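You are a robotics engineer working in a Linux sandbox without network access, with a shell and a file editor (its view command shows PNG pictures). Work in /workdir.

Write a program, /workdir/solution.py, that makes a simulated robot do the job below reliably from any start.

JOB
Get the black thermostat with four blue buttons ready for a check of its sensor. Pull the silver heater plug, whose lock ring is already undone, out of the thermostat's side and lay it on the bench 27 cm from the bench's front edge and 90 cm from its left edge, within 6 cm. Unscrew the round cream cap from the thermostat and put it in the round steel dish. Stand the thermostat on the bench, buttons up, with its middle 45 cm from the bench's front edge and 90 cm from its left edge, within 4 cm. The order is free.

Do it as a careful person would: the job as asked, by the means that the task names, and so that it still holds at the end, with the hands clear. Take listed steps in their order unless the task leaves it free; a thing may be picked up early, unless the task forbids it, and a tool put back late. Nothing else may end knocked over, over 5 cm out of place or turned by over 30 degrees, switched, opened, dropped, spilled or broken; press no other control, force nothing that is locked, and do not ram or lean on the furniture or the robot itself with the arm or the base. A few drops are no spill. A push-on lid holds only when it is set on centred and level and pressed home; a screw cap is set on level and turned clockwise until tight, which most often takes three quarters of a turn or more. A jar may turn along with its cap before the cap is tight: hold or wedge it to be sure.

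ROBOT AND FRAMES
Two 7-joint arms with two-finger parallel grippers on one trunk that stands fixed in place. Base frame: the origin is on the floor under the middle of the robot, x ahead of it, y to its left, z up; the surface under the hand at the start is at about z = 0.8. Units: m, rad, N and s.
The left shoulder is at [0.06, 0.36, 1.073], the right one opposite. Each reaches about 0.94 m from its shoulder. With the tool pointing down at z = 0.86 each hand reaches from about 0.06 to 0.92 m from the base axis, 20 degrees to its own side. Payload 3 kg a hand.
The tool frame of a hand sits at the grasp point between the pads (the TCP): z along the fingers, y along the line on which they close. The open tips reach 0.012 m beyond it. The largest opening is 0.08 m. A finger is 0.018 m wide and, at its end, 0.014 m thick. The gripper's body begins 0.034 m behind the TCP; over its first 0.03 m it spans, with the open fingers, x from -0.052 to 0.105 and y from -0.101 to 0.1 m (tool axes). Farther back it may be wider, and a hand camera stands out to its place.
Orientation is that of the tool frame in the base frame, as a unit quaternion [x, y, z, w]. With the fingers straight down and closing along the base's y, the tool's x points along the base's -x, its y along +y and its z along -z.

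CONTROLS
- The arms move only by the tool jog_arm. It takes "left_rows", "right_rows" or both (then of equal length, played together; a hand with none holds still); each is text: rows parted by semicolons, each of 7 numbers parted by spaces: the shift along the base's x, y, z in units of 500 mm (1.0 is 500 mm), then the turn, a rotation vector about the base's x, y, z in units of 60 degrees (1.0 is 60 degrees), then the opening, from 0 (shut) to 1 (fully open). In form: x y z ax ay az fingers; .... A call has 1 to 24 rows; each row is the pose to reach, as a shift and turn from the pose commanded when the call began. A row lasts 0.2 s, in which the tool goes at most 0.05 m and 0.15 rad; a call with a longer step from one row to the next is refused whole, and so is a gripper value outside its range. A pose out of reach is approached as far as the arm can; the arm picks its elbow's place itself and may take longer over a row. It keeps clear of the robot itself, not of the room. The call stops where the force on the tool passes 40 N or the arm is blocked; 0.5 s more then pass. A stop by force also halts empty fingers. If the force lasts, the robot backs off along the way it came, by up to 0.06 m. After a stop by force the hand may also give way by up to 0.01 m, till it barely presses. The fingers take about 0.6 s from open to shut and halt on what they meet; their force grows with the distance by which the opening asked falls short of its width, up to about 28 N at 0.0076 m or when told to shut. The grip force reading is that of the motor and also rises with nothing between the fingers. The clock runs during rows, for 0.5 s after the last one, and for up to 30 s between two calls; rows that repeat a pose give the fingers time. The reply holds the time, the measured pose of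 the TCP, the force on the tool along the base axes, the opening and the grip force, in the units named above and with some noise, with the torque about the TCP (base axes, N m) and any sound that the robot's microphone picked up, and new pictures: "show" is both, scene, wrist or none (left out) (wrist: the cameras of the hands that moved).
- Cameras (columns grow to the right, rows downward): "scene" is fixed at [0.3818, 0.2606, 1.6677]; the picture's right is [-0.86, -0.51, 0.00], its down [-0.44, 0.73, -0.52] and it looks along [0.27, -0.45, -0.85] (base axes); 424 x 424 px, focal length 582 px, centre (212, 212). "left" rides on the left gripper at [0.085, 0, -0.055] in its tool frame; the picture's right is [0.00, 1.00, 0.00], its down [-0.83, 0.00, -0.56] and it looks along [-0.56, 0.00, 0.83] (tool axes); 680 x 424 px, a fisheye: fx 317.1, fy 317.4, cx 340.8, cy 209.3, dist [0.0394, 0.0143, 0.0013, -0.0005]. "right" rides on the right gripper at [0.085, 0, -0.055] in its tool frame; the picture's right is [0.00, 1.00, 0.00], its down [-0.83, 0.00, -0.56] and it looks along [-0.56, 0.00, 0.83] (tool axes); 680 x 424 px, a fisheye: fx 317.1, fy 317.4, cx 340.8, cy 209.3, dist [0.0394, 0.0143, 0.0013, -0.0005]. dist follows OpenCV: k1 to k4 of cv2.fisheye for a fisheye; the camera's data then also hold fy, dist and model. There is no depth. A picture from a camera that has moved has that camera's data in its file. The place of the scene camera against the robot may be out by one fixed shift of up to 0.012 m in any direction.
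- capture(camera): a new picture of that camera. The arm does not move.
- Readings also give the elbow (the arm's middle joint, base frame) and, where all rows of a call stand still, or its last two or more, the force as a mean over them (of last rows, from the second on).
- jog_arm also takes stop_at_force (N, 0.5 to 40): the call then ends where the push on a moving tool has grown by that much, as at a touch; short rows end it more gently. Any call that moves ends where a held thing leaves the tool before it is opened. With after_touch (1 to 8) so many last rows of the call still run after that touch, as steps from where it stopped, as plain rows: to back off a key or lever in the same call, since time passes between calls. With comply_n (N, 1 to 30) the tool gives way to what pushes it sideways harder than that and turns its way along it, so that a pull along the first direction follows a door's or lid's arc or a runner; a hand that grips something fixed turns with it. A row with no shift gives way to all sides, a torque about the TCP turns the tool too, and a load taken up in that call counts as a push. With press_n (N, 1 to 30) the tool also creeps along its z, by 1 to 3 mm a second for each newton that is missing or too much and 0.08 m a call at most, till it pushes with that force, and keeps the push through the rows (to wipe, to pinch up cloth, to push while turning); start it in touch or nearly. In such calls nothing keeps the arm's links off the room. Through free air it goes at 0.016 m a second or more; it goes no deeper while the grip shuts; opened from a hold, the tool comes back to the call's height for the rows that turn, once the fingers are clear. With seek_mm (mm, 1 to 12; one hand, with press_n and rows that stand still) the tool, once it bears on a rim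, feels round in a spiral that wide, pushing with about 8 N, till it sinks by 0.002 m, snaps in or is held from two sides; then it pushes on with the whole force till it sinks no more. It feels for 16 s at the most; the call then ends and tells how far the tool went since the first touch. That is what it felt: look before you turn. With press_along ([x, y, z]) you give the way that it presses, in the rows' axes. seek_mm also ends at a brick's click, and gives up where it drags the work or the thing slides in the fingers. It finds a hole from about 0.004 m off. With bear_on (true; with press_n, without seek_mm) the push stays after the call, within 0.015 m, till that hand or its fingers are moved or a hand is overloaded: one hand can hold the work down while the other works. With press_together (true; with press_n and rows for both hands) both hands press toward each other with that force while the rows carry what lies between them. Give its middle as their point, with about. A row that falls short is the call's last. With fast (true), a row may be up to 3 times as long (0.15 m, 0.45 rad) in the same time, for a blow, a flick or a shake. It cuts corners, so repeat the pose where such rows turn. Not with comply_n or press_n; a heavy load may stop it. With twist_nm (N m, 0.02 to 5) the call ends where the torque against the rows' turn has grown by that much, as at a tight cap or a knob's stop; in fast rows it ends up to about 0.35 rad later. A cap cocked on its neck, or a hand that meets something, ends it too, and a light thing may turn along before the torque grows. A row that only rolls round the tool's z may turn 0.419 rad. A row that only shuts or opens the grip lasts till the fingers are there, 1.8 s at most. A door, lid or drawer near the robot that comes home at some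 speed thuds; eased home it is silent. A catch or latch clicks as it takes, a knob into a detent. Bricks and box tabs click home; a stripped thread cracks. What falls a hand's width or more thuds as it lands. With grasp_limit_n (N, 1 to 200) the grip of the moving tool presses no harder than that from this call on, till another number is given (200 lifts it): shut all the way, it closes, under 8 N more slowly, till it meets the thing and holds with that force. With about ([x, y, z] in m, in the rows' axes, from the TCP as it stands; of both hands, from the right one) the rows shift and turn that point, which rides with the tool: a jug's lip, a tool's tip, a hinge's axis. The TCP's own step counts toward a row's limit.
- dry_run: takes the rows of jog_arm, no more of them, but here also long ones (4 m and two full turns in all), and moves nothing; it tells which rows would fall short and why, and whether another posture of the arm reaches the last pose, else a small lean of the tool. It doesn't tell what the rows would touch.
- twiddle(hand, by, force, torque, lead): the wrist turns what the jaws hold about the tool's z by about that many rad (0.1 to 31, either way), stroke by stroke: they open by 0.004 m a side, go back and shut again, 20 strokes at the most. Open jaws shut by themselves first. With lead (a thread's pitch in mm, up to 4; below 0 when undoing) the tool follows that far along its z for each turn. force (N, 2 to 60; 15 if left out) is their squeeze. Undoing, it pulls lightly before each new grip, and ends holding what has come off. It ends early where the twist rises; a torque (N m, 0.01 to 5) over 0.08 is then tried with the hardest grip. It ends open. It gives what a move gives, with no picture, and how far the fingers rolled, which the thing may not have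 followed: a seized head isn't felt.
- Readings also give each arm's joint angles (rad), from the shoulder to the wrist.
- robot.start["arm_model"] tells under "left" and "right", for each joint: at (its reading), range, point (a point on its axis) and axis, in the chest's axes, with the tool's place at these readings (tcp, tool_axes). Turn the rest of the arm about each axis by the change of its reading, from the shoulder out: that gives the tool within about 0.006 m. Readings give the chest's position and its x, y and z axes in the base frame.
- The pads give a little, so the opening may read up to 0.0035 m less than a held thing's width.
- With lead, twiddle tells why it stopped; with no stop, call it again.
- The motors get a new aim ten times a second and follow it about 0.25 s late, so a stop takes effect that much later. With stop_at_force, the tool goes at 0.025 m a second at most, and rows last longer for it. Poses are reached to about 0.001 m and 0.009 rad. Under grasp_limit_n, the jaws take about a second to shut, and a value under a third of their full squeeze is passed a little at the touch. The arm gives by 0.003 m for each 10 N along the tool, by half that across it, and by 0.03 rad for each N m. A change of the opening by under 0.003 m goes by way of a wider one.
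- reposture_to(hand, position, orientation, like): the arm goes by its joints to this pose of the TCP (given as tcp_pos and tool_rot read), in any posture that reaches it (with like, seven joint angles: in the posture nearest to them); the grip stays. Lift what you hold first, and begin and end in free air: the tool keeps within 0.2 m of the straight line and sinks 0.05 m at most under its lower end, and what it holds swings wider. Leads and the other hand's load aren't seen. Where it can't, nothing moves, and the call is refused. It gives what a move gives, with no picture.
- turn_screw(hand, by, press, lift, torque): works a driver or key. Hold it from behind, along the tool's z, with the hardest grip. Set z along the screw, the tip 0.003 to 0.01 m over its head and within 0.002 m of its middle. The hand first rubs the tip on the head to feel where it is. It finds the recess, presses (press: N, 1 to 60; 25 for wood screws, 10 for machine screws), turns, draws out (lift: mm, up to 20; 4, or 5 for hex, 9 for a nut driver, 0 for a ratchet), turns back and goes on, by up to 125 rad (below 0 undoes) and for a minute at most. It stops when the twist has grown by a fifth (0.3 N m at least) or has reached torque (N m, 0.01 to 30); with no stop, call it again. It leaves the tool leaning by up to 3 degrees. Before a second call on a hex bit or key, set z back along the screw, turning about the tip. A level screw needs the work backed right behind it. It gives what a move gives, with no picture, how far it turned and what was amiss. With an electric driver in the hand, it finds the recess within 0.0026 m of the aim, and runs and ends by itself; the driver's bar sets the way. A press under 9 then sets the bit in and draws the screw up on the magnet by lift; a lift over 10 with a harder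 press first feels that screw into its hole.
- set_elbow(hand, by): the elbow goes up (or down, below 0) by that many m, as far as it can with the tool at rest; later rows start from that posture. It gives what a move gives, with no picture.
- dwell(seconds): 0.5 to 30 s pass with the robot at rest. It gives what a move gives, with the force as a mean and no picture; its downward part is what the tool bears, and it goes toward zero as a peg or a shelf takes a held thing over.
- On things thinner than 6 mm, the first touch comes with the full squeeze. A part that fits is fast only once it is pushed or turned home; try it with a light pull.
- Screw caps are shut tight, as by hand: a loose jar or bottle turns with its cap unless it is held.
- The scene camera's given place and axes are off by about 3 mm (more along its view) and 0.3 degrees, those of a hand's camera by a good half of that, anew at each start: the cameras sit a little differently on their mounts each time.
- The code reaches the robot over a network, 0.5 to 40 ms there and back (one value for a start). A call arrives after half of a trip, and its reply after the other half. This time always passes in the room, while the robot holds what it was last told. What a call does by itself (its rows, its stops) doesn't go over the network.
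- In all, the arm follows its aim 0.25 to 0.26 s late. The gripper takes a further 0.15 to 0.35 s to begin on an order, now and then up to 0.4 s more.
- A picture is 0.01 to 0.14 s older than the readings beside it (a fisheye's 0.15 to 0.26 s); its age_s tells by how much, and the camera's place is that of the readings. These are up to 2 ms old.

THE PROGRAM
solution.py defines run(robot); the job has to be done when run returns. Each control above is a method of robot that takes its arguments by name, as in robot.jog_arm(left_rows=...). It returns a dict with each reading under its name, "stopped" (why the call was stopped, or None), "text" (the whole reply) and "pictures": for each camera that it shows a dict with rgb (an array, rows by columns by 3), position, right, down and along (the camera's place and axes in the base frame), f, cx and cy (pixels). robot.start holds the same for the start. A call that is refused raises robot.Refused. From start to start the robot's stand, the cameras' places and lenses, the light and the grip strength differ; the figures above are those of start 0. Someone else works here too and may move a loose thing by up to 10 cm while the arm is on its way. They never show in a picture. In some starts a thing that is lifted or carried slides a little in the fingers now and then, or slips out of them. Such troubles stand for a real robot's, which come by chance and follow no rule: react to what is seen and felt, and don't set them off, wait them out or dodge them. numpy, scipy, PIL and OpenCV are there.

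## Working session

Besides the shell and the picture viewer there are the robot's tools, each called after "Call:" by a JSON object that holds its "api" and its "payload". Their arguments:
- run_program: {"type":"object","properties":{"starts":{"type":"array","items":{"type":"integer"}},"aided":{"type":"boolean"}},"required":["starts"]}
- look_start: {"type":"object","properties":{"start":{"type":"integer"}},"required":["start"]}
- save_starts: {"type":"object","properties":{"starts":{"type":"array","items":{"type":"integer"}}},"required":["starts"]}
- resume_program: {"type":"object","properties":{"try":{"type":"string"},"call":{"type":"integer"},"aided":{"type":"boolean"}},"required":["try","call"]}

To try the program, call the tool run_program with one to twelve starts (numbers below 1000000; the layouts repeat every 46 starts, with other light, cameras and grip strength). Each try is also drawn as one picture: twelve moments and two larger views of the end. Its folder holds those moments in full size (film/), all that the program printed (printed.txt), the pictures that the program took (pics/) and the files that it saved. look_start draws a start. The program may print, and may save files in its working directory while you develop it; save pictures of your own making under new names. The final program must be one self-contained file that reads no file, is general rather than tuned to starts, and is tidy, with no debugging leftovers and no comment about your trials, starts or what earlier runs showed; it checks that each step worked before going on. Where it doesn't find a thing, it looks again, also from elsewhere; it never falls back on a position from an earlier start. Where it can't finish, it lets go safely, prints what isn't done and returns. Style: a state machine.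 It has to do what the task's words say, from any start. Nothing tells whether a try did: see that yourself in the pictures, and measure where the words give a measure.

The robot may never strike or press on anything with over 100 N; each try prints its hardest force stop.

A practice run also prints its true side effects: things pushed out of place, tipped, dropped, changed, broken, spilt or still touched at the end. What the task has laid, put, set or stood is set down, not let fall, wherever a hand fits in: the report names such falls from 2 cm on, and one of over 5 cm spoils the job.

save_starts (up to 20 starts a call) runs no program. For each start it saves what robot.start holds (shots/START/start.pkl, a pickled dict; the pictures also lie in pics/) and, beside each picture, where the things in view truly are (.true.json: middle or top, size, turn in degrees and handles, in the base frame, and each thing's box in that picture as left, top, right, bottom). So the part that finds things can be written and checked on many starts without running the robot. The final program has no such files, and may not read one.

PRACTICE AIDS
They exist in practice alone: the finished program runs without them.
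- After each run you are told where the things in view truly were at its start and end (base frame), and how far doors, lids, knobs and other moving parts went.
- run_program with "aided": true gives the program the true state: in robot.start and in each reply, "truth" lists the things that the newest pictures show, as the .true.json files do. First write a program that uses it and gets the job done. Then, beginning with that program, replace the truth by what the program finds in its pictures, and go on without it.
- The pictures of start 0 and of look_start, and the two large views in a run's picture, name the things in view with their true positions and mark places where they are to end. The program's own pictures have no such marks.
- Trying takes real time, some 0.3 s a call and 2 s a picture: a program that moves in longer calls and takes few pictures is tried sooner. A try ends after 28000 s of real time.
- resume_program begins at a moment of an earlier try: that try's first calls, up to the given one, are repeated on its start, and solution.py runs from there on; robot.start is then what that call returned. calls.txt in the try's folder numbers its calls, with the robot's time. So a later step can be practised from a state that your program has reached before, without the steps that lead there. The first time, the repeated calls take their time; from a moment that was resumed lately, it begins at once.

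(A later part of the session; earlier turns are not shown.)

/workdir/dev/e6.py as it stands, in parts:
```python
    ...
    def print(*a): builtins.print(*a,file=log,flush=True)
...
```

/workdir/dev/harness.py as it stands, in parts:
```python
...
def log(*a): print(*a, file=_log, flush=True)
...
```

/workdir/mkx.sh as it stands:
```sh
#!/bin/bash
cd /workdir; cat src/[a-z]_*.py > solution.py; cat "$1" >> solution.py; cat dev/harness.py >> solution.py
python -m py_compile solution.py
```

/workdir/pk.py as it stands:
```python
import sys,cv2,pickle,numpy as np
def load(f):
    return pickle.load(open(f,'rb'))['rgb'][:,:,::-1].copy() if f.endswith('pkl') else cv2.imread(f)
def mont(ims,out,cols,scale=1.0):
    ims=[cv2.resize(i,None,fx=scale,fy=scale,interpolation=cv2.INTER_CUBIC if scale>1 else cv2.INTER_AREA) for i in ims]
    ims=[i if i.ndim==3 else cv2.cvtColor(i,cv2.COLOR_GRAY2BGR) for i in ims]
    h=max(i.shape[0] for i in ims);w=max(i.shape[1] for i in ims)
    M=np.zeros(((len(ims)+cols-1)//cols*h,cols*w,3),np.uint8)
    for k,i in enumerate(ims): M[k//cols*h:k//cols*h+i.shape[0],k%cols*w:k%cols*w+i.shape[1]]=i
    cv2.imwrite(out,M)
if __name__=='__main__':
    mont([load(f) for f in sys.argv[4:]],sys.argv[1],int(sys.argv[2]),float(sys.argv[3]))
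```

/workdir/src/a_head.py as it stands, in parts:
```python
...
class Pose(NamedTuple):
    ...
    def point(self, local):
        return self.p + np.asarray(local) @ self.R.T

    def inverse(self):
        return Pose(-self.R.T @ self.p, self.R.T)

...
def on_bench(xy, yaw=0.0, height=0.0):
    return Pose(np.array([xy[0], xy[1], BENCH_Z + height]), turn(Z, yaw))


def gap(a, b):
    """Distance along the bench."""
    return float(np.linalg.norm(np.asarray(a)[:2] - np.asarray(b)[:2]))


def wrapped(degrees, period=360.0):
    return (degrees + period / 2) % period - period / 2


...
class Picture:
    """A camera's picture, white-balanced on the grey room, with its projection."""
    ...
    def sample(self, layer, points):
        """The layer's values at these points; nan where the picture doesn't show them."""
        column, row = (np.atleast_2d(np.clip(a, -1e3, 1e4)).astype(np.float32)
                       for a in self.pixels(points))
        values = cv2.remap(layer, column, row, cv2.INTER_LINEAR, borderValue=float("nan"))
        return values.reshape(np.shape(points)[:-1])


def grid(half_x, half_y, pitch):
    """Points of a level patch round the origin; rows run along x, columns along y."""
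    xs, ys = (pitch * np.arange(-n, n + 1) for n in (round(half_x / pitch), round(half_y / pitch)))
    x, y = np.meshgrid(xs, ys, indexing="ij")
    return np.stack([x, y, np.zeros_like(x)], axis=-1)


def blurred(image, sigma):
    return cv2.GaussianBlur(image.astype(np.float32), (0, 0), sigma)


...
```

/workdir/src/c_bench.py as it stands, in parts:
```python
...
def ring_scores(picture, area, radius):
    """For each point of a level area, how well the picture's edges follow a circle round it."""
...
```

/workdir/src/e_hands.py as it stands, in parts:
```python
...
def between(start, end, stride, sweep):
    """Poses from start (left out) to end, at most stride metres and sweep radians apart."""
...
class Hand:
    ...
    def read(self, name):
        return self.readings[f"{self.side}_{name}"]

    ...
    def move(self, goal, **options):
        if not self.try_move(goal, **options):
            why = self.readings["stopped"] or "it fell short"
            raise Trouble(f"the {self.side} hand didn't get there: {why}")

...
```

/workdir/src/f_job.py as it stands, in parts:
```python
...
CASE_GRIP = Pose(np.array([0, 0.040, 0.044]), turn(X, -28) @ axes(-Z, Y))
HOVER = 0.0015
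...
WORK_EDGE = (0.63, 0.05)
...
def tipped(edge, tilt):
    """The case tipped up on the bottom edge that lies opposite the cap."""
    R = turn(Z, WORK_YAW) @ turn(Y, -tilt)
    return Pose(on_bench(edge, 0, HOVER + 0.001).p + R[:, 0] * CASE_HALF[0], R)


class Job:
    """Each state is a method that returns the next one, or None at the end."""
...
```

View /workdir/v/a.png

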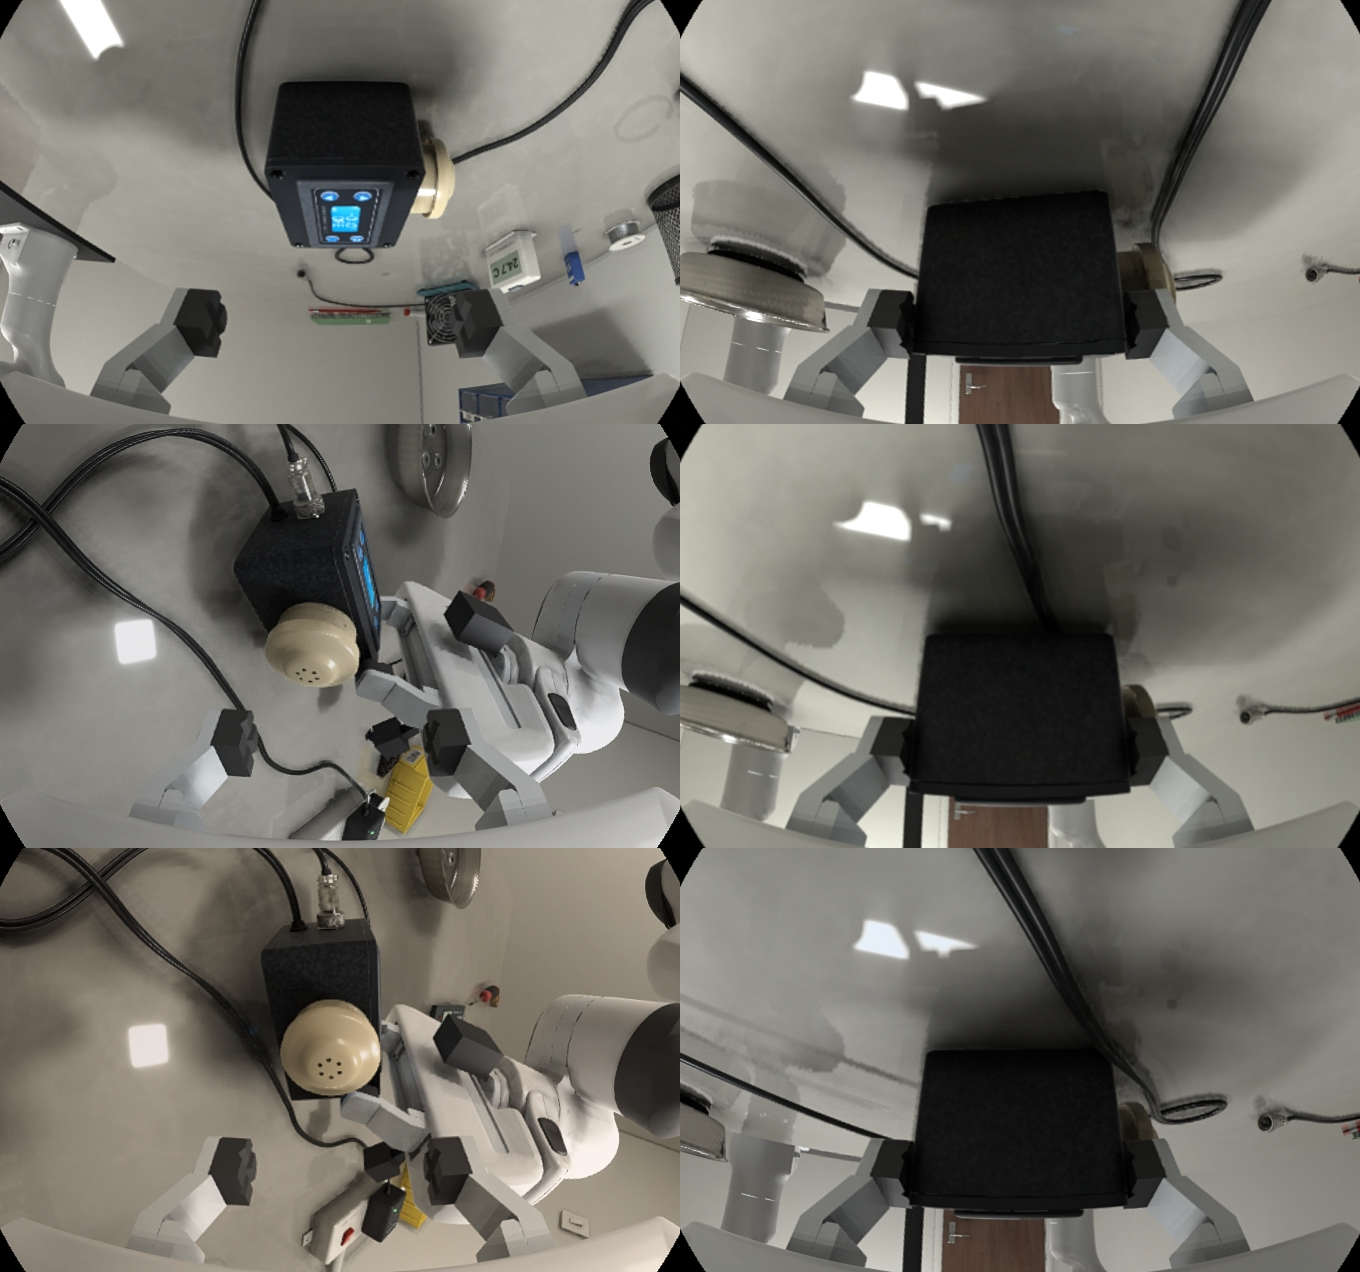

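```bash
cd /workdir && cat > dev/x3.py <<'E'

def run(robot):
    job = Job(robot); left = job.left
    def rep(tag):
        t = robot.truth['thermostat']; c = left.pose @ CASE_GRIP.inverse()
        print(tag, robot.t, 'o', left.opening, left.read('grasp_force'), 'F', left.force, 'M', left.read('moment'), 'err', np.round(1000 * (c.inverse().point(t['centre']) - [0, 0, 0.028]), 0), 'dyaw %.0f' % wrapped(t['yaw'] + 90 - c.yaw), t['tilt'], 'z %.4f' % c.p[2])
    rep('start')
    case = left.aim @ CASE_GRIP.inverse()
    case = on_bench(case.p, case.yaw, HOVER)
    left.move(case @ CASE_GRIP, settle=2); rep('up')
    for k, c in enumerate(between(case, tipped(WORK_EDGE, 0), 0.01, 0.125)):
        left.move(c @ CASE_GRIP, settle=2); rep(k)
    for tilt in (10, 20, 38):
        left.move(tipped(WORK_EDGE, tilt) @ CASE_GRIP, settle=2); rep(f't{tilt}')
E
./mkx.sh dev/x3.py
```

```text
(no output)
```

Call:
{"api": "resume_program", "payload": {"try": "runs/025_start1", "call": 17, "aided": true}}

```text
start 1: the program ran to its end; ended at 41 s after 14 calls; force stops 0; side effects: thermostat is still touched; picture: runs/030_start1/film.png
truly, at the start (base frame, m): heater plug middle [0.714, -0.063, 0.832], turned 104.0 degrees; sensor housing middle [0.762, 0.001, 0.829], slid to 0.0 (shut 0.0, open 0.0); thermostat middle [0.72, 0.0, 0.828], turned -90.0 degrees; nut middle [0.498, 0.218, 0.818], turned -70.0 degrees; nut middle [0.472, 0.192, 0.818], turned -90.0 degrees; nut middle [0.508, 0.186, 0.818], turned -40.0 degrees; steel parts dish middle [0.49, 0.2, 0.821], turned -90.0 degrees; fan lock ring middle [0.665, -0.275, 0.808], turned to 360.0 degrees (shut 0.0, open 360.0); fan plug middle [0.666, -0.286, 0.807], turned 11.0 degrees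; heater lock ring middle [0.714, -0.052, 0.832], turned to 360.0 degrees (shut 0.0, open 360.0); heater lead middle [0.695, 0.072, 0.805]; supply lead middle [0.779, -0.059, 0.807]; sensor cap middle [0.775, 0.001, 0.829], turned -90.0 degrees; fan lead middle [0.782, -0.482, 0.802]; unit button middle [0.915, -0.17, 0.858], slid to -0.0 (shut 0.0, open 0.002); warming plate middle [0.765, 0.36, 0.808], turned -90.0 degrees
truly, at the end (base frame, m): heater plug middle [0.579, 0.012, 0.842], turned -62.0 degrees; sensor housing middle [0.655, 0.004, 0.863], slid to -0.0 (shut 0.0, open 0.0); thermostat middle [0.638, 0.035, 0.842], turned -152.0 degrees; sensor cap middle [0.661, -0.006, 0.87], turned -152.0 degrees; heater lead middle [0.64, 0.124, 0.806]; supply lead middle [0.693, -0.007, 0.809]; heater lock ring middle [0.589, 0.017, 0.842], turned to 360.0 degrees (shut 0.0, open 360.0); nut middle [0.508, 0.186, 0.818], turned -40.0 degrees; steel parts dish middle [0.49, 0.2, 0.821], turned -90.0 degrees; nut middle [0.498, 0.218, 0.818], turned -70.0 degrees; nut middle [0.472, 0.192, 0.818], turned -90.0 degrees; capacitor middle [0.85, 0.215, 0.807], turned -60.0 degrees; terminal block middle [0.87, 0.245, 0.805], turned -78.0 degrees; power adapter middle [0.963, 0.16, 0.843], turned -90.0 degrees; socket switch middle [0.977, 0.1, 0.835], turned to 12.0 degrees (shut -12.0, open 12.0); warming plate middle [0.765, 0.36, 0.808], turned -90.0 degrees
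truly, parts that move: sensor housing slides from 0 (shut) to 0 (open) mm: 0 at the start, 0 to 0 on the way, -0 at the end; fan lock ring turns from 0 (shut) to 360 (open) degrees: 360 at the start, 360 to 360 on the way, 360 at the end; heater lock ring turns from 0 (shut) to 360 (open) degrees: 360 at the start, 360 to 360 on the way, 360 at the end; unit button slides from 0 (shut) to 2 (open) mm: -0 at the start, -0 to -0 on the way, -0 at the end; socket switch turns from -12 (shut) to 12 (open) degrees: 12 at the start, 12 to 12 on the way, 12 at the end
start 24.0 o 0.0692 35.3 F [-0.23 -0.2   1.39] M [-0.01, 0.1, -0.02] err [ 1. -1. -1.] dyaw 2 0 z 0.8008
up 25.1 o 0.0692 35.0 F [-0.1   0.34  0.43] M [-0.05, -0.03, -0.03] err [ 1. -2. -1.] dyaw 2 0 z 0.8012
0 26.2 o 0.0692 34.9 F [-0.31 -0.26 -1.73] M [0.1, 0.0, 0.02] err [ 1. -2. -1.] dyaw 2 0 z 0.8012
1 27.3 o 0.0692 35.6 F [ 0.09  0.02 -0.44] M [-0.06, 0.03, -0.02] err [ 1. -1. -1.] dyaw 1 0 z 0.8012
2 28.4 o 0.0692 34.4 F [ 0.01  0.24 -0.07] M [-0.03, 0.03, 0.02] err [ 1. -1. -1.] dyaw 1 0 z 0.8010
3 29.5 o 0.0692 34.7 F [ 0.06 -0.07 -0.12] M [-0.04, 0.02, 0.02] err [ 1. -2. -1.] dyaw 2 0 z 0.8007
4 30.6 o 0.0692 35.3 F [0.21 0.25 0.1 ] M [0.07, -0.01, 0.02] err [ 0. -2. -1.] dyaw 1 0 z 0.8007
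5 31.7 o 0.0692 35.3 F [ 0.05 -0.14  0.15] M [0.09, -0.01, 0.03] err [ 1. -1. -1.] dyaw 2 0 z 0.8007
6 32.8 o 0.0692 34.5 F [-0.17  0.05  0.62] M [-0.01, 0.04, 0.03] err [ 1. -1. -1.] dyaw 1 0 z 0.8008
7 33.9 o 0.0692 34.9 F [-0.14  0.04 -2.08] M [0.07, -0.07, 0.0] err [ 1. -1. -1.] dyaw 1 0 z 0.8009
8 35.0 o 0.0692 34.8 F [-0.3  -0.08 -2.18] M [0.08, -0.07, 0.0] err [ 1. -1. -0.] dyaw 1 0 z 0.8011
9 36.1 o 0.0692 34.9 F [-0.25  0.2  -1.89] M [0.06, -0.08, 0.01] err [ 0. -2. -0.] dyaw 2 0 z 0.8015
t10 38.0 o 0.0715 35.0 F [ 0.05 -0.28 -0.07] M [0.02, 0.03, 0.04] err [-0.  0. -6.] dyaw 5 1 z 0.8078
t20 39.3 o 0.0715 34.6 F [ 0.19 -0.29  2.57] M [0.08, 0.1, 0.0] err [ 0. -1. -8.] dyaw 5 11 z 0.8149
t38 40.8 o 0.0714 34.8 F [-0.41 -1.24  8.34] M [0.01, 0.04, 0.0] err [ 1.  1. -9.] dyaw 6 30 z 0.8262
```

```bash
cd /workdir && ls runs/012_start3/*.pkl; python pk.py v/a.png 2 1.0 runs/012_start3/q0*.pkl runs/012_start3/q1*.pkl runs/012_start3/q2*.pkl runs/012_start3/e2*.pkl shots/5/pics/*scene.png runs/025_start2/p003*.pkl; cat dev/e6.py | head -70
```

```text
runs/012_start3/c0.pkl
runs/012_start3/c1.pkl
runs/012_start3/c2.pkl
runs/012_start3/c3.pkl
runs/012_start3/c4.pkl
runs/012_start3/d0.pkl
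runs/012_start3/d1.pkl
runs/012_start3/d2.pkl
runs/012_start3/d3.pkl
runs/012_start3/d4.pkl
runs/012_start3/e0.pkl
runs/012_start3/e1.pkl
runs/012_start3/e2.pkl
runs/012_start3/g0.pkl
runs/012_start3/gh.pkl
runs/012_start3/k0.pkl
runs/012_start3/kh.pkl
runs/012_start3/p0.pkl
runs/012_start3/p1.pkl
runs/012_start3/q0.pkl
runs/012_start3/q1.pkl
runs/012_start3/q2.pkl
runs/012_start3/r0.pkl
runs/012_start3/r1.pkl
runs/012_start3/s1.pkl
runs/012_start3/s2.pkl
runs/012_start3/s3.pkl
runs/012_start3/s4.pkl
runs/012_start3/t1.pkl
runs/012_start3/t2.pkl
runs/012_start3/t3.pkl
runs/012_start3/t4.pkl
runs/012_start3/u0.pkl
runs/012_start3/u12.pkl
runs/012_start3/u3.pkl
runs/012_start3/u6.pkl
runs/012_start3/u9.pkl
def run(robot):
    b=Bot(robot); b.snap('scene')
    import builtins
    log=open('log.txt','w')
    def print(*a): builtins.print(*a,file=log,flush=True)
    globals()['print']=print
    seen={}
    def watch(tag):
        for n in ('thermostat','steel parts dish','sensor cap','heater plug'):
            t=b.truth.get(n)
            if t and (n not in seen or np.linalg.norm(np.array(t['centre'])-seen[n])>0.003):
                seen[n]=np.array(t['centre']); print('   ',tag,b.last['time'],n,t['centre'],t['yaw'],t['tilt'])
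    def snap(c,name): b.snap(c,name); watch(name)
    watch('start')
    c0,T0=tpose(b); goal=c0+[0.09,-0.05,0]; pgoal=c0+[-0.09,-0.05,0]
    Z=[0,0,1]; LP=([0.45,0.62,1.12],rot([0,1,0],20)@DOWN); RP=([0.45,-0.35,1.12],rot([0,1,0],20)@DOWN)
    b.move({'left':(*LP,1.0),'right':(*RP,1.0)},hold=2); snap('left','s1'); snap('right','s2'); snap('scene','s3')
    b.go('left',[0.45,0.40,1.12],hold=2); snap('left','s4')
    def look(h,az,name,c):
        d=rot(Z,az)@unit([0.45,0,-0.89]); p,R=viewpose(c+[0,0,0.056],d,-(rot(Z,az)@[1,0,0]),0.2); b.go(h,p,R,hold=2); snap(h,name)
    c,T=tpose(b); look('right',0,'t1',c); look('right',90,'t2',c); b.go('right',b.pos('right')+[-0.05,-0.1,0.1]); b.go('right',*RP)
    c,T=tpose(b); look('left',0,'t3',c); look('left',-90,'t4',c)
    def grasp(tag):
        for k in range(3):
            c,T=tpose(b); pl,Rl=endgrip(c,T,1,28,Y=0.038,Z=0.045)
            b.go('left',pl+[0,0,0.075]+T[:,1]*0.01,Rl,1.0,hold=2); snap('left',tag+str(k))
            if np.linalg.norm(tpose(b)[0]-c)<0.002: break
        b.go('left',pl-0.03*Rl[:,2],Rl)
        b.go('left',pl,Rl,stop_at_force=6,hold=2); b.fingers('left',0); b.show('shut','left'); snap('left',tag+'h')
        return c,T,(T.T@(b.cmd['left'][0]-c), T.T@b.cmd['left'][1])
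    c,T,G=grasp('g')
    def put(c2,T2,**kw): return b.go('left',c2+T2@G[0],T2@G[1],**kw)
    def tilted(edge,yaw,beta):
        T2=rot(Z,yaw)@rot([0,1,0],-beta); return np.array(edge)-T2@[-0.0345,0,0],T2
    up=np.array([0,0,0.0015]); E=np.array([0.63,0.05,0.8015])
    put(c+up,T); put(*tilted(E,-68,0),step=0.02,hold=2); b.show('slid','left'); snap('scene','p0')
    for be in (12,25,38): c2,T2=tilted(E+[0,0,0.001],-68,be); put(c2,T2)
    put(c2,T2,hold=3); b.show('present','left'); snap('left','p1')
    X=0.056; cap=lambda X:c2+T2@[X,0.001,0.029]; ax=T2[:,0]
    U=lambda roll:T2@rot([1,0,0],roll)@frame([-1,0,0],[0,-1,0])
    b.go('right',cap(0.2),U(0),1.0); b.go('right',cap(0.12),U(0),0.75,hold=2); snap('right','c0'); snap('scene','c1')
    b.go('right',cap(X),U(-5),0.75,hold=2,stop_at_force=5)
    free=False
    for s in range(14):
        if s%3==0: snap('right',f'u{s}')
        b.fingers('right',0)
        r=b.go('right',cap(X),U(60),hold=3,twist_nm=1.6); f0=np.dot(b.last['right_force'],ax); m0=np.dot(b.last['right_moment'],ax)
        if r['stopped']: return
        fs=[]
        for d in (0.004,0.007,0.010,0.014):
            b.go('right',cap(X+d),U(60),hold=3); fs.append(np.dot(b.last['right_force'],ax))
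            if fs[-1]<-3.5: break
        else: free=True
        print(s,f't {b.last["time"]} f0 {f0:.1f} m0 {m0:.2f}',np.round(fs,1),b.last['right_opening'],b.last['left_opening'],b.last['left_force']); watch('stroke')
        if free: break
        b.go('right',cap(X),U(60)); b.fingers('right',0.75); X+=0.0003
        b.go('right',cap(X),U(-5),hold=2)
    b.go('right',cap(X+0.05),U(60),hold=2); snap('right','c2'); snap('left','c3'); b.show('off','right')
    Rc=rot(Z,40)@DOWN
    b.go('right',[0.62,-0.13,0.92],Rc); b.go('right',[0.55,-0.12,0.85],Rc,hold=2); snap('right','c4'); b.show('wait','right')
    for be in (25,12,0): put(*tilted(E,-68,be))
    rest=goal+[-0.09,0.05,0]
    put(rest+up,np.eye(3),step=0.02,hold=2); b.show('rest','left'); put(rest-2*up,np.eye(3),stop_at_force=4); b.show('set','left')
    b.fingers('left',1); b.go('left',b.pos('left')-0.08*b.R('left')[:,2]); b.go('left',[0.6,0.35,1.05]); b.go('left',*LP,hold=2); snap('scene','r0'); snap('left','r1')
    D=np.array(b.truth['steel parts dish']['centre'][:2]+[0.8]); dd=unit([-0.5,-0.85,0])
    Rd=rot(Z,60)@DOWN
    b.go('right',D+dd*0.14+[0,0,0.05],Rd); b.go('right',D+dd*0.12+[0,0,0.075],Rd,hold=2); snap('right','d0')
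    D=np.array(b.truth['steel parts dish']['centre'][:2]+[0.8]); S=D+[0.0,-0.036,0]
    b.go('right',S+[0,0,0.07],Rd,hold=2); snap('right','d1')
    b.go('right',S+[0,0,0.015],Rd,stop_at_force=2.5); b.show('dish','right'); watch('dish'); b.fingers('right',0.72); b.go('right',S+[0,0,0.07]); b.go('right',S+[-0.02,-0.04,0.16],o=1.0,hold=2); snap('right','d2')
```

View /workdir/v/a.png

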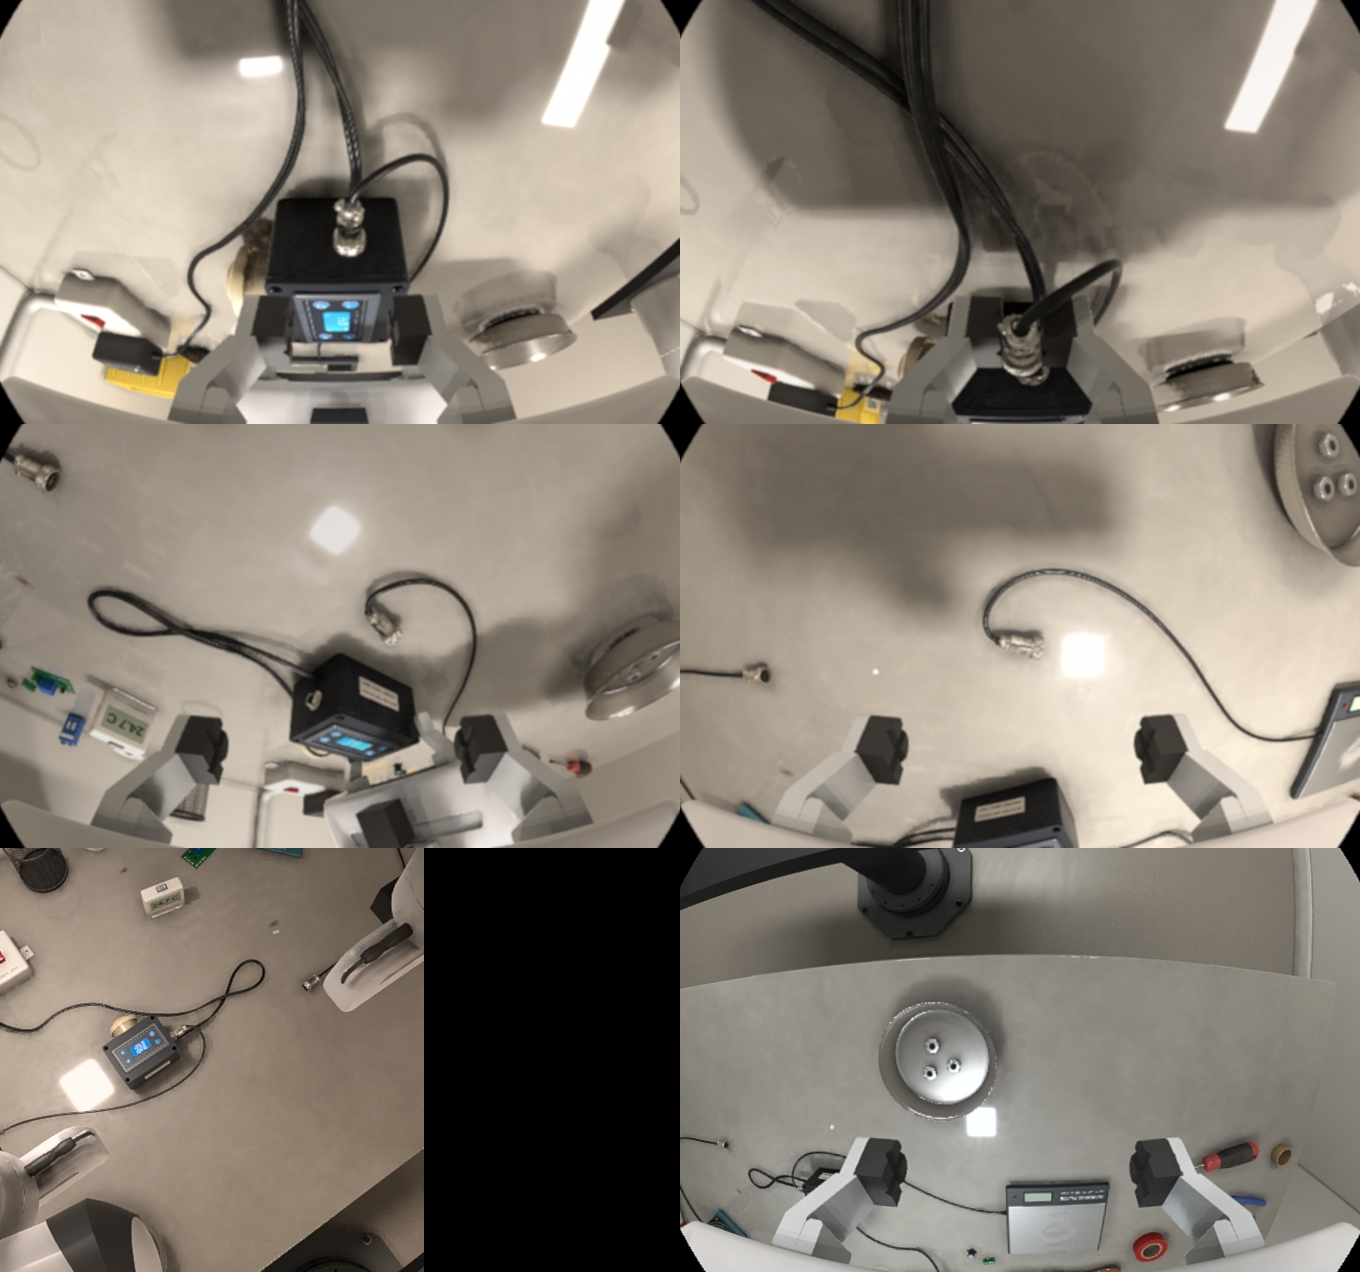

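```bash
cd /workdir && python pk.py v/a.png 2 1.0 runs/025_start2/p005*.pkl runs/025_start2/p007*.pkl runs/025_start1/p005*.pkl runs/025_start1/p007*.pkl; cat dev/t_bench.py
```

```text
import sys,pickle,json,glob,time
exec(''.join(open(f'src/{n}.py').read() for n in ('a_head','b_case','c_bench')))
np.set_printoptions(precision=3,suppress=True)
def tp(truth,n):
    for t in truth or []:
        if t['name']==n: return np.array(t['centre'])
L=lambda f:pickle.load(open(f,'rb'))
ps=[Picture(L(f'runs/012_start3/{n}.pkl')) for n in ('s1','s4','r1')]
t=time.time(); b=find_bench(ps[:2]); print(b.p,b.yaw,time.time()-t)
for s in list(range(0,48,3)):
    st=L(f'shots/{s}/start.pkl')
    for cam in ('scene','left'):
        tr=tp(json.load(open(glob.glob(f'shots/{s}/pics/*{cam}*.true.json')[0]))['things'],'steel parts dish')
        c=find_dish(Picture(st['pictures'][cam]),(0.65,0.1),0.4)
        print(s,cam,np.round(1000*(c-tr)[:2]) if tr is not None else 'unseen',np.array(SC),end=' | ')
    print()
for n in 's1 s2 s3 s4 r0 r1 d0 d1 d2 d3 d4 e1 e2 t3 t4'.split():
    d=L(f'runs/012_start3/{n}.pkl'); c=find_dish(Picture(d),(0.65,0.1),0.4); print(n,np.round(1000*(c[:2]-[0.54,0.25])),np.array(SC))
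```

View /workdir/v/a.png

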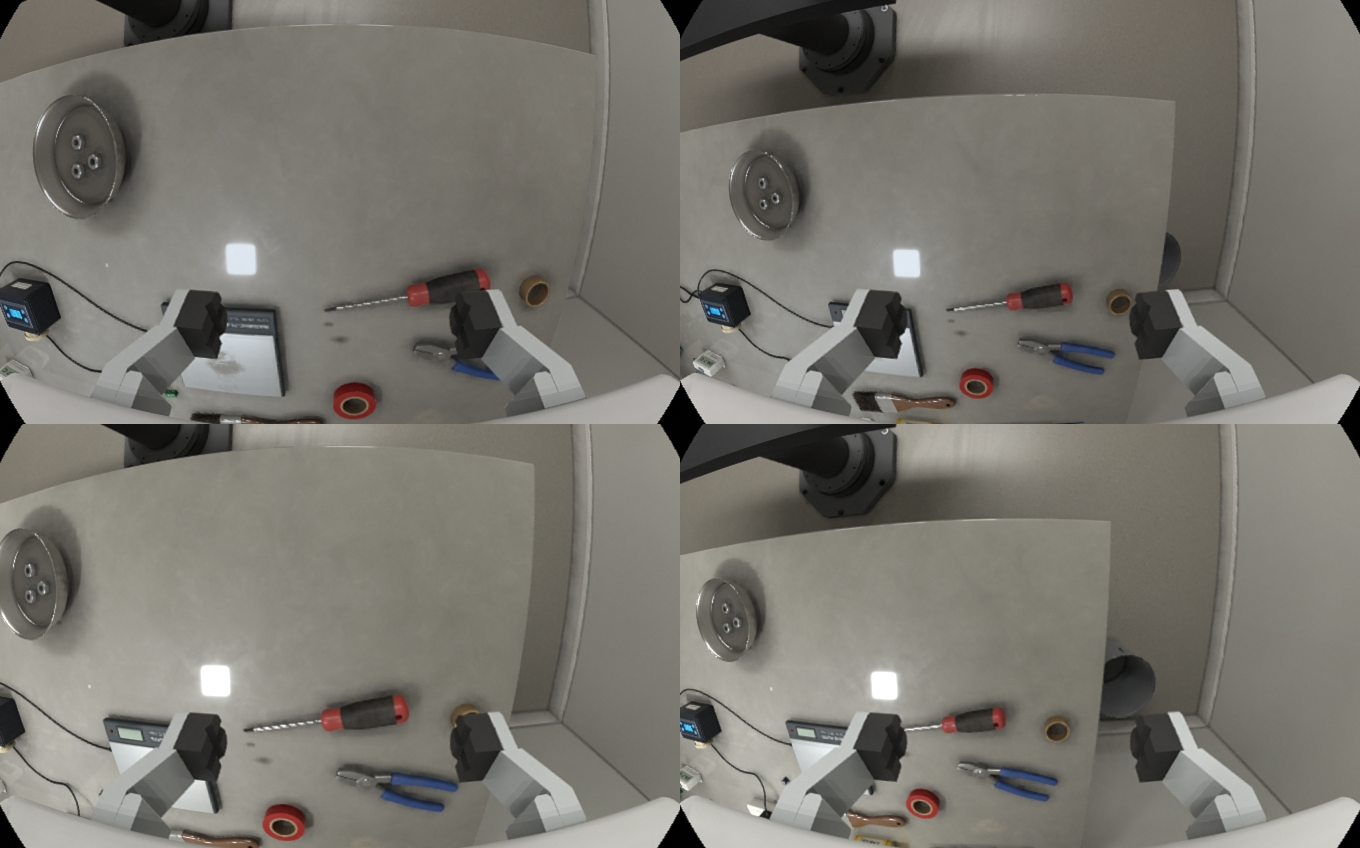

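```bash
cd /workdir && sed -i 's/^PANEL = .*/PANEL = np.array([0.0007, -0.0011, 0.056])/' src/a_head.py && cat > dev/t_dish.py <<'E'
import sys,pickle,json,glob,time
exec(''.join(open(f'src/{n}.py').read() for n in ('a_head','b_case','c_bench')))
np.set_printoptions(precision=3,suppress=True,linewidth=200)
L=lambda f:pickle.load(open(f,'rb'))
def tp(truth,n):
    for t in truth or []:
        if t['name']==n: return np.array(t['centre'])
fs=glob.glob('runs/025_start*/p00[357]*.pkl')+glob.glob('runs/025_start*/*put_cap_right.pkl')
ds=[L(f) for f in fs]; ps=[Picture(d) for d in ds]
for z in (0.012,0.014,0.016,0.018,0.020,0.038,0.040,0.042,0.044):
    row=[]
    for r in (np.arange(0.057,0.067,0.001) if z<0.03 else np.arange(0.069,0.079,0.001)):
        s=0
        for d,p in zip(ds,ps):
            area=on_bench(tp(d['truth'],'steel parts dish'),0,z).point(grid(0.09,0.09,0.001)); sc=ring_scores(p,area,r); s+=sc[87:94,87:94].max()
        row.append(s/len(ps))
    print(z,np.array(row))
E
python dev/t_dish.py
```

```text
0.012 [0.501 0.514 0.543 0.581 0.602 0.608 0.583 0.589 0.609 0.591 0.562]
0.014 [0.499 0.507 0.538 0.569 0.58  0.582 0.577 0.604 0.607 0.586 0.563]
0.016 [0.501 0.515 0.538 0.565 0.567 0.565 0.579 0.607 0.597 0.576 0.54 ]
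0.018 [0.503 0.529 0.548 0.556 0.548 0.551 0.566 0.577 0.576 0.558 0.51 ]
0.02 [0.511 0.535 0.546 0.542 0.541 0.546 0.54  0.539 0.529 0.502 0.461]
0.038 [0.435 0.436 0.415 0.429 0.438 0.441 0.472 0.466 0.411 0.344]
0.04 [0.445 0.436 0.439 0.458 0.485 0.496 0.477 0.438 0.38  0.328]
0.042 [0.443 0.439 0.456 0.491 0.503 0.488 0.454 0.417 0.338 0.289]
0.044 [0.433 0.449 0.473 0.494 0.485 0.467 0.417 0.347 0.28  0.245]
```

```bash
cd /workdir && cat > dev/t_dish.py <<'E'
import sys,pickle,json,glob,time
exec(''.join(open(f'src/{n}.py').read() for n in ('a_head','b_case')))
np.set_printoptions(precision=2,suppress=True,linewidth=200)
L=lambda f:pickle.load(open(f,'rb'))
def tp(truth,n):
    for t in truth or []:
        if t['name']==n: return np.array(t['centre'])
def ring_scores(picture, area, radius, T, hp):
    pitch = np.linalg.norm(area[0, 1] - area[0, 0])
    level = np.log(picture.sample(picture.light, area) + 10)
    level = blurred(level, 0.7) - (blurred(level, hp) if hp else 0)
    rows, columns = np.gradient(level)
    slope = np.nan_to_num(rows + 1j * columns)
    edges = slope ** 2 / (np.abs(slope) ** 2 + T ** 2)
    patch = grid(radius + 3 * pitch, radius + 3 * pitch, pitch)
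    spoke = patch[..., 0] + 1j * patch[..., 1]
    ring = np.exp(-0.5 * ((np.abs(spoke) - radius) / pitch) ** 2)
    kernel = ring * np.exp(2j * np.angle(spoke)) / ring.sum()
    return sum(cv2.filter2D(part(edges), -1, part(kernel), borderType=cv2.BORDER_CONSTANT) for part in (np.real, np.imag))
items=[]
for f in sorted(glob.glob('runs/025_start*/p00[357]*.pkl')+glob.glob('runs/025_start*/*put_cap_right.pkl')):
    d=L(f); items.append((f[-28:],Picture(d),tp(d['truth'],'steel parts dish')))
for s in range(0,48,2):
    tr=tp(json.load(open(glob.glob(f'shots/{s}/pics/*left*.true.json')[0]))['things'],'steel parts dish')
    if tr is not None: items.append((s,Picture(L(f'shots/{s}/start.pkl')['pictures']['left']),tr))
print(len(items))
for T,hp,rings in [(0.02,0,[(0.042,0.074),(0.013,0.062)]),(0.02,2,[(0.042,0.074)]),(0.02,2,[(0.042,0.074),(0.013,0.062)]),(0.01,1.5,[(0.042,0.074),(0.013,0.062)]),(0.01,1.5,[(0.042,0.074),(0.014,0.061)]),(0.01,1.5,[(0.042,0.074),(0.014,0.063)]),(0.01,1.5,[(0.041,0.0745),(0.014,0.062)])]:
    E=[];S=[];O=[]
    for n,p,tr in items:
        g=grid(0.3,0.3,0.0015); sc=sum(ring_scores(p,on_bench((0.6,0.2),0,z).point(g),r,T,hp) for z,r in rings)/len(rings)
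        a=on_bench((0.6,0.2)).point(g); b=np.unravel_index(sc.argmax(),sc.shape)
        E.append(1000*gap(a[b],tr)); far=np.linalg.norm((a-tr)[...,:2],axis=-1)>0.015
        S.append(sc[~far].max()); O.append(sc[far].max())
    print(T,hp,rings); print('  err',np.round(E).astype(int)); print('  S min/med',np.min(S).round(2),np.median(S).round(2),'O max/med',np.max(O).round(2),np.median(O).round(2),'ratio min',np.min(np.array(S)/O).round(2))
print([n for n,_,_ in items]); print(np.array(S)); print(np.array(O))
E
python dev/t_dish.py
```

```text
38
0.02 0 [(0.042, 0.074), (0.013, 0.062)]
  err [  5   3   1   3   3   3   6   4   4   5   3   3   4   4   5   6   6   4   4 293   3 300   7   4   4   2   1   2   5 298 294 298   9   4   6   7   1   7]
  S min/med 0.2 0.53 O max/med 0.49 0.4 ratio min 0.55
0.02 2 [(0.042, 0.074)]
  err [289   4   4   4   2   2   4   4   5   5   2   4   2   4 292 292 298 295 293 271   4 300 292   5 282   3   4   2 292 295 296 294 295   4 301 291 289 296]
  S min/med 0.13 0.33 O max/med 0.44 0.35 ratio min 0.37
0.02 2 [(0.042, 0.074), (0.013, 0.062)]
  err [  2   4   4   2   1   1   5   4   5   5   2   3   2   2   5   5 301   4   3 295   4 301   6   4   5   3   2   2 292 297 298 298   6   4 302   6   4   5]
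  S min/med 0.1 0.41 O max/med 0.38 0.32 ratio min 0.27
0.01 1.5 [(0.042, 0.074), (0.013, 0.062)]
  err [  4   4   4   1   1   2   5   5   5   7   2   3   2   2   5   5 299   4   5 299   4 301   6   2   5   3   1   2   4 297 299 298   6   4 302   6   4   5]
  S min/med 0.13 0.46 O max/med 0.39 0.33 ratio min 0.32
0.01 1.5 [(0.042, 0.074), (0.014, 0.061)]
  err [  2   4   6   2   1   2   5   5   7   7   3   4   2   2   4   5 299   4   3 293   4 300   6   6   5   3   1   2   4 298 297 298   6   4 301   4   4   4]
  S min/med 0.12 0.45 O max/med 0.39 0.33 ratio min 0.33
0.01 1.5 [(0.042, 0.074), (0.014, 0.063)]
  err [  4   4   4   1   1   2   5   5   5   7   2   3   2   2   5   6 298   6   5 296   5 300   7   1   7   3   4   2   5 297 299 299   7   4 301   7   6   5]
  S min/med 0.13 0.45 O max/med 0.4 0.33 ratio min 0.32
0.01 1.5 [(0.041, 0.0745), (0.014, 0.062)]
  err [  4   4   4   1   1   2   4   5   5   7   3   3   2   2   5   5 299   4   5 298   5 301   6   5   6   3   1   2   5 297 299 298   7   4 301   6   4   5]
  S min/med 0.12 0.45 O max/med 0.4 0.33 ratio min 0.33
['_start0/p003_survey_left.pkl', '_start0/p005_survey_left.pkl', '_start0/p007_survey_left.pkl', 'tart0/p093_put_cap_right.pkl', 'tart0/p095_put_cap_right.pkl', 'tart0/p102_put_cap_right.pkl', '_start1/p003_survey_left.pkl', '_start1/p005_survey_left.pkl', '_start1/p007_survey_left.pkl', '_start2/p003_survey_left.pkl', '_start2/p005_survey_left.pkl', '_start2/p007_survey_left.pkl', 'tart2/p107_put_cap_right.pkl', 'tart2/p109_put_cap_right.pkl', 0, 2, 4, 6, 8, 10, 12, 14, 16, 18, 20, 22, 24, 26, 28, 30, 32, 34, 36, 38, 40, 42, 44, 46]
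[0.54 0.56 0.45 0.32 0.32 0.54 0.54 0.46 0.44 0.6  0.58 0.49 0.35 0.34 0.38 0.39 0.32 0.54 0.4  0.16 0.68 0.28 0.46 0.63 0.48 0.69 0.67 0.63 0.35 0.17 0.12 0.16 0.48 0.49 0.29 0.41 0.46 0.43]
[0.31 0.29 0.26 0.24 0.23 0.3  0.34 0.27 0.29 0.37 0.28 0.28 0.26 0.23 0.33 0.35 0.36 0.31 0.35 0.34 0.39 0.36 0.33 0.37 0.31 0.39 0.38 0.32 0.32 0.4  0.38 0.38 0.31 0.26 0.37 0.35 0.33 0.35]
```

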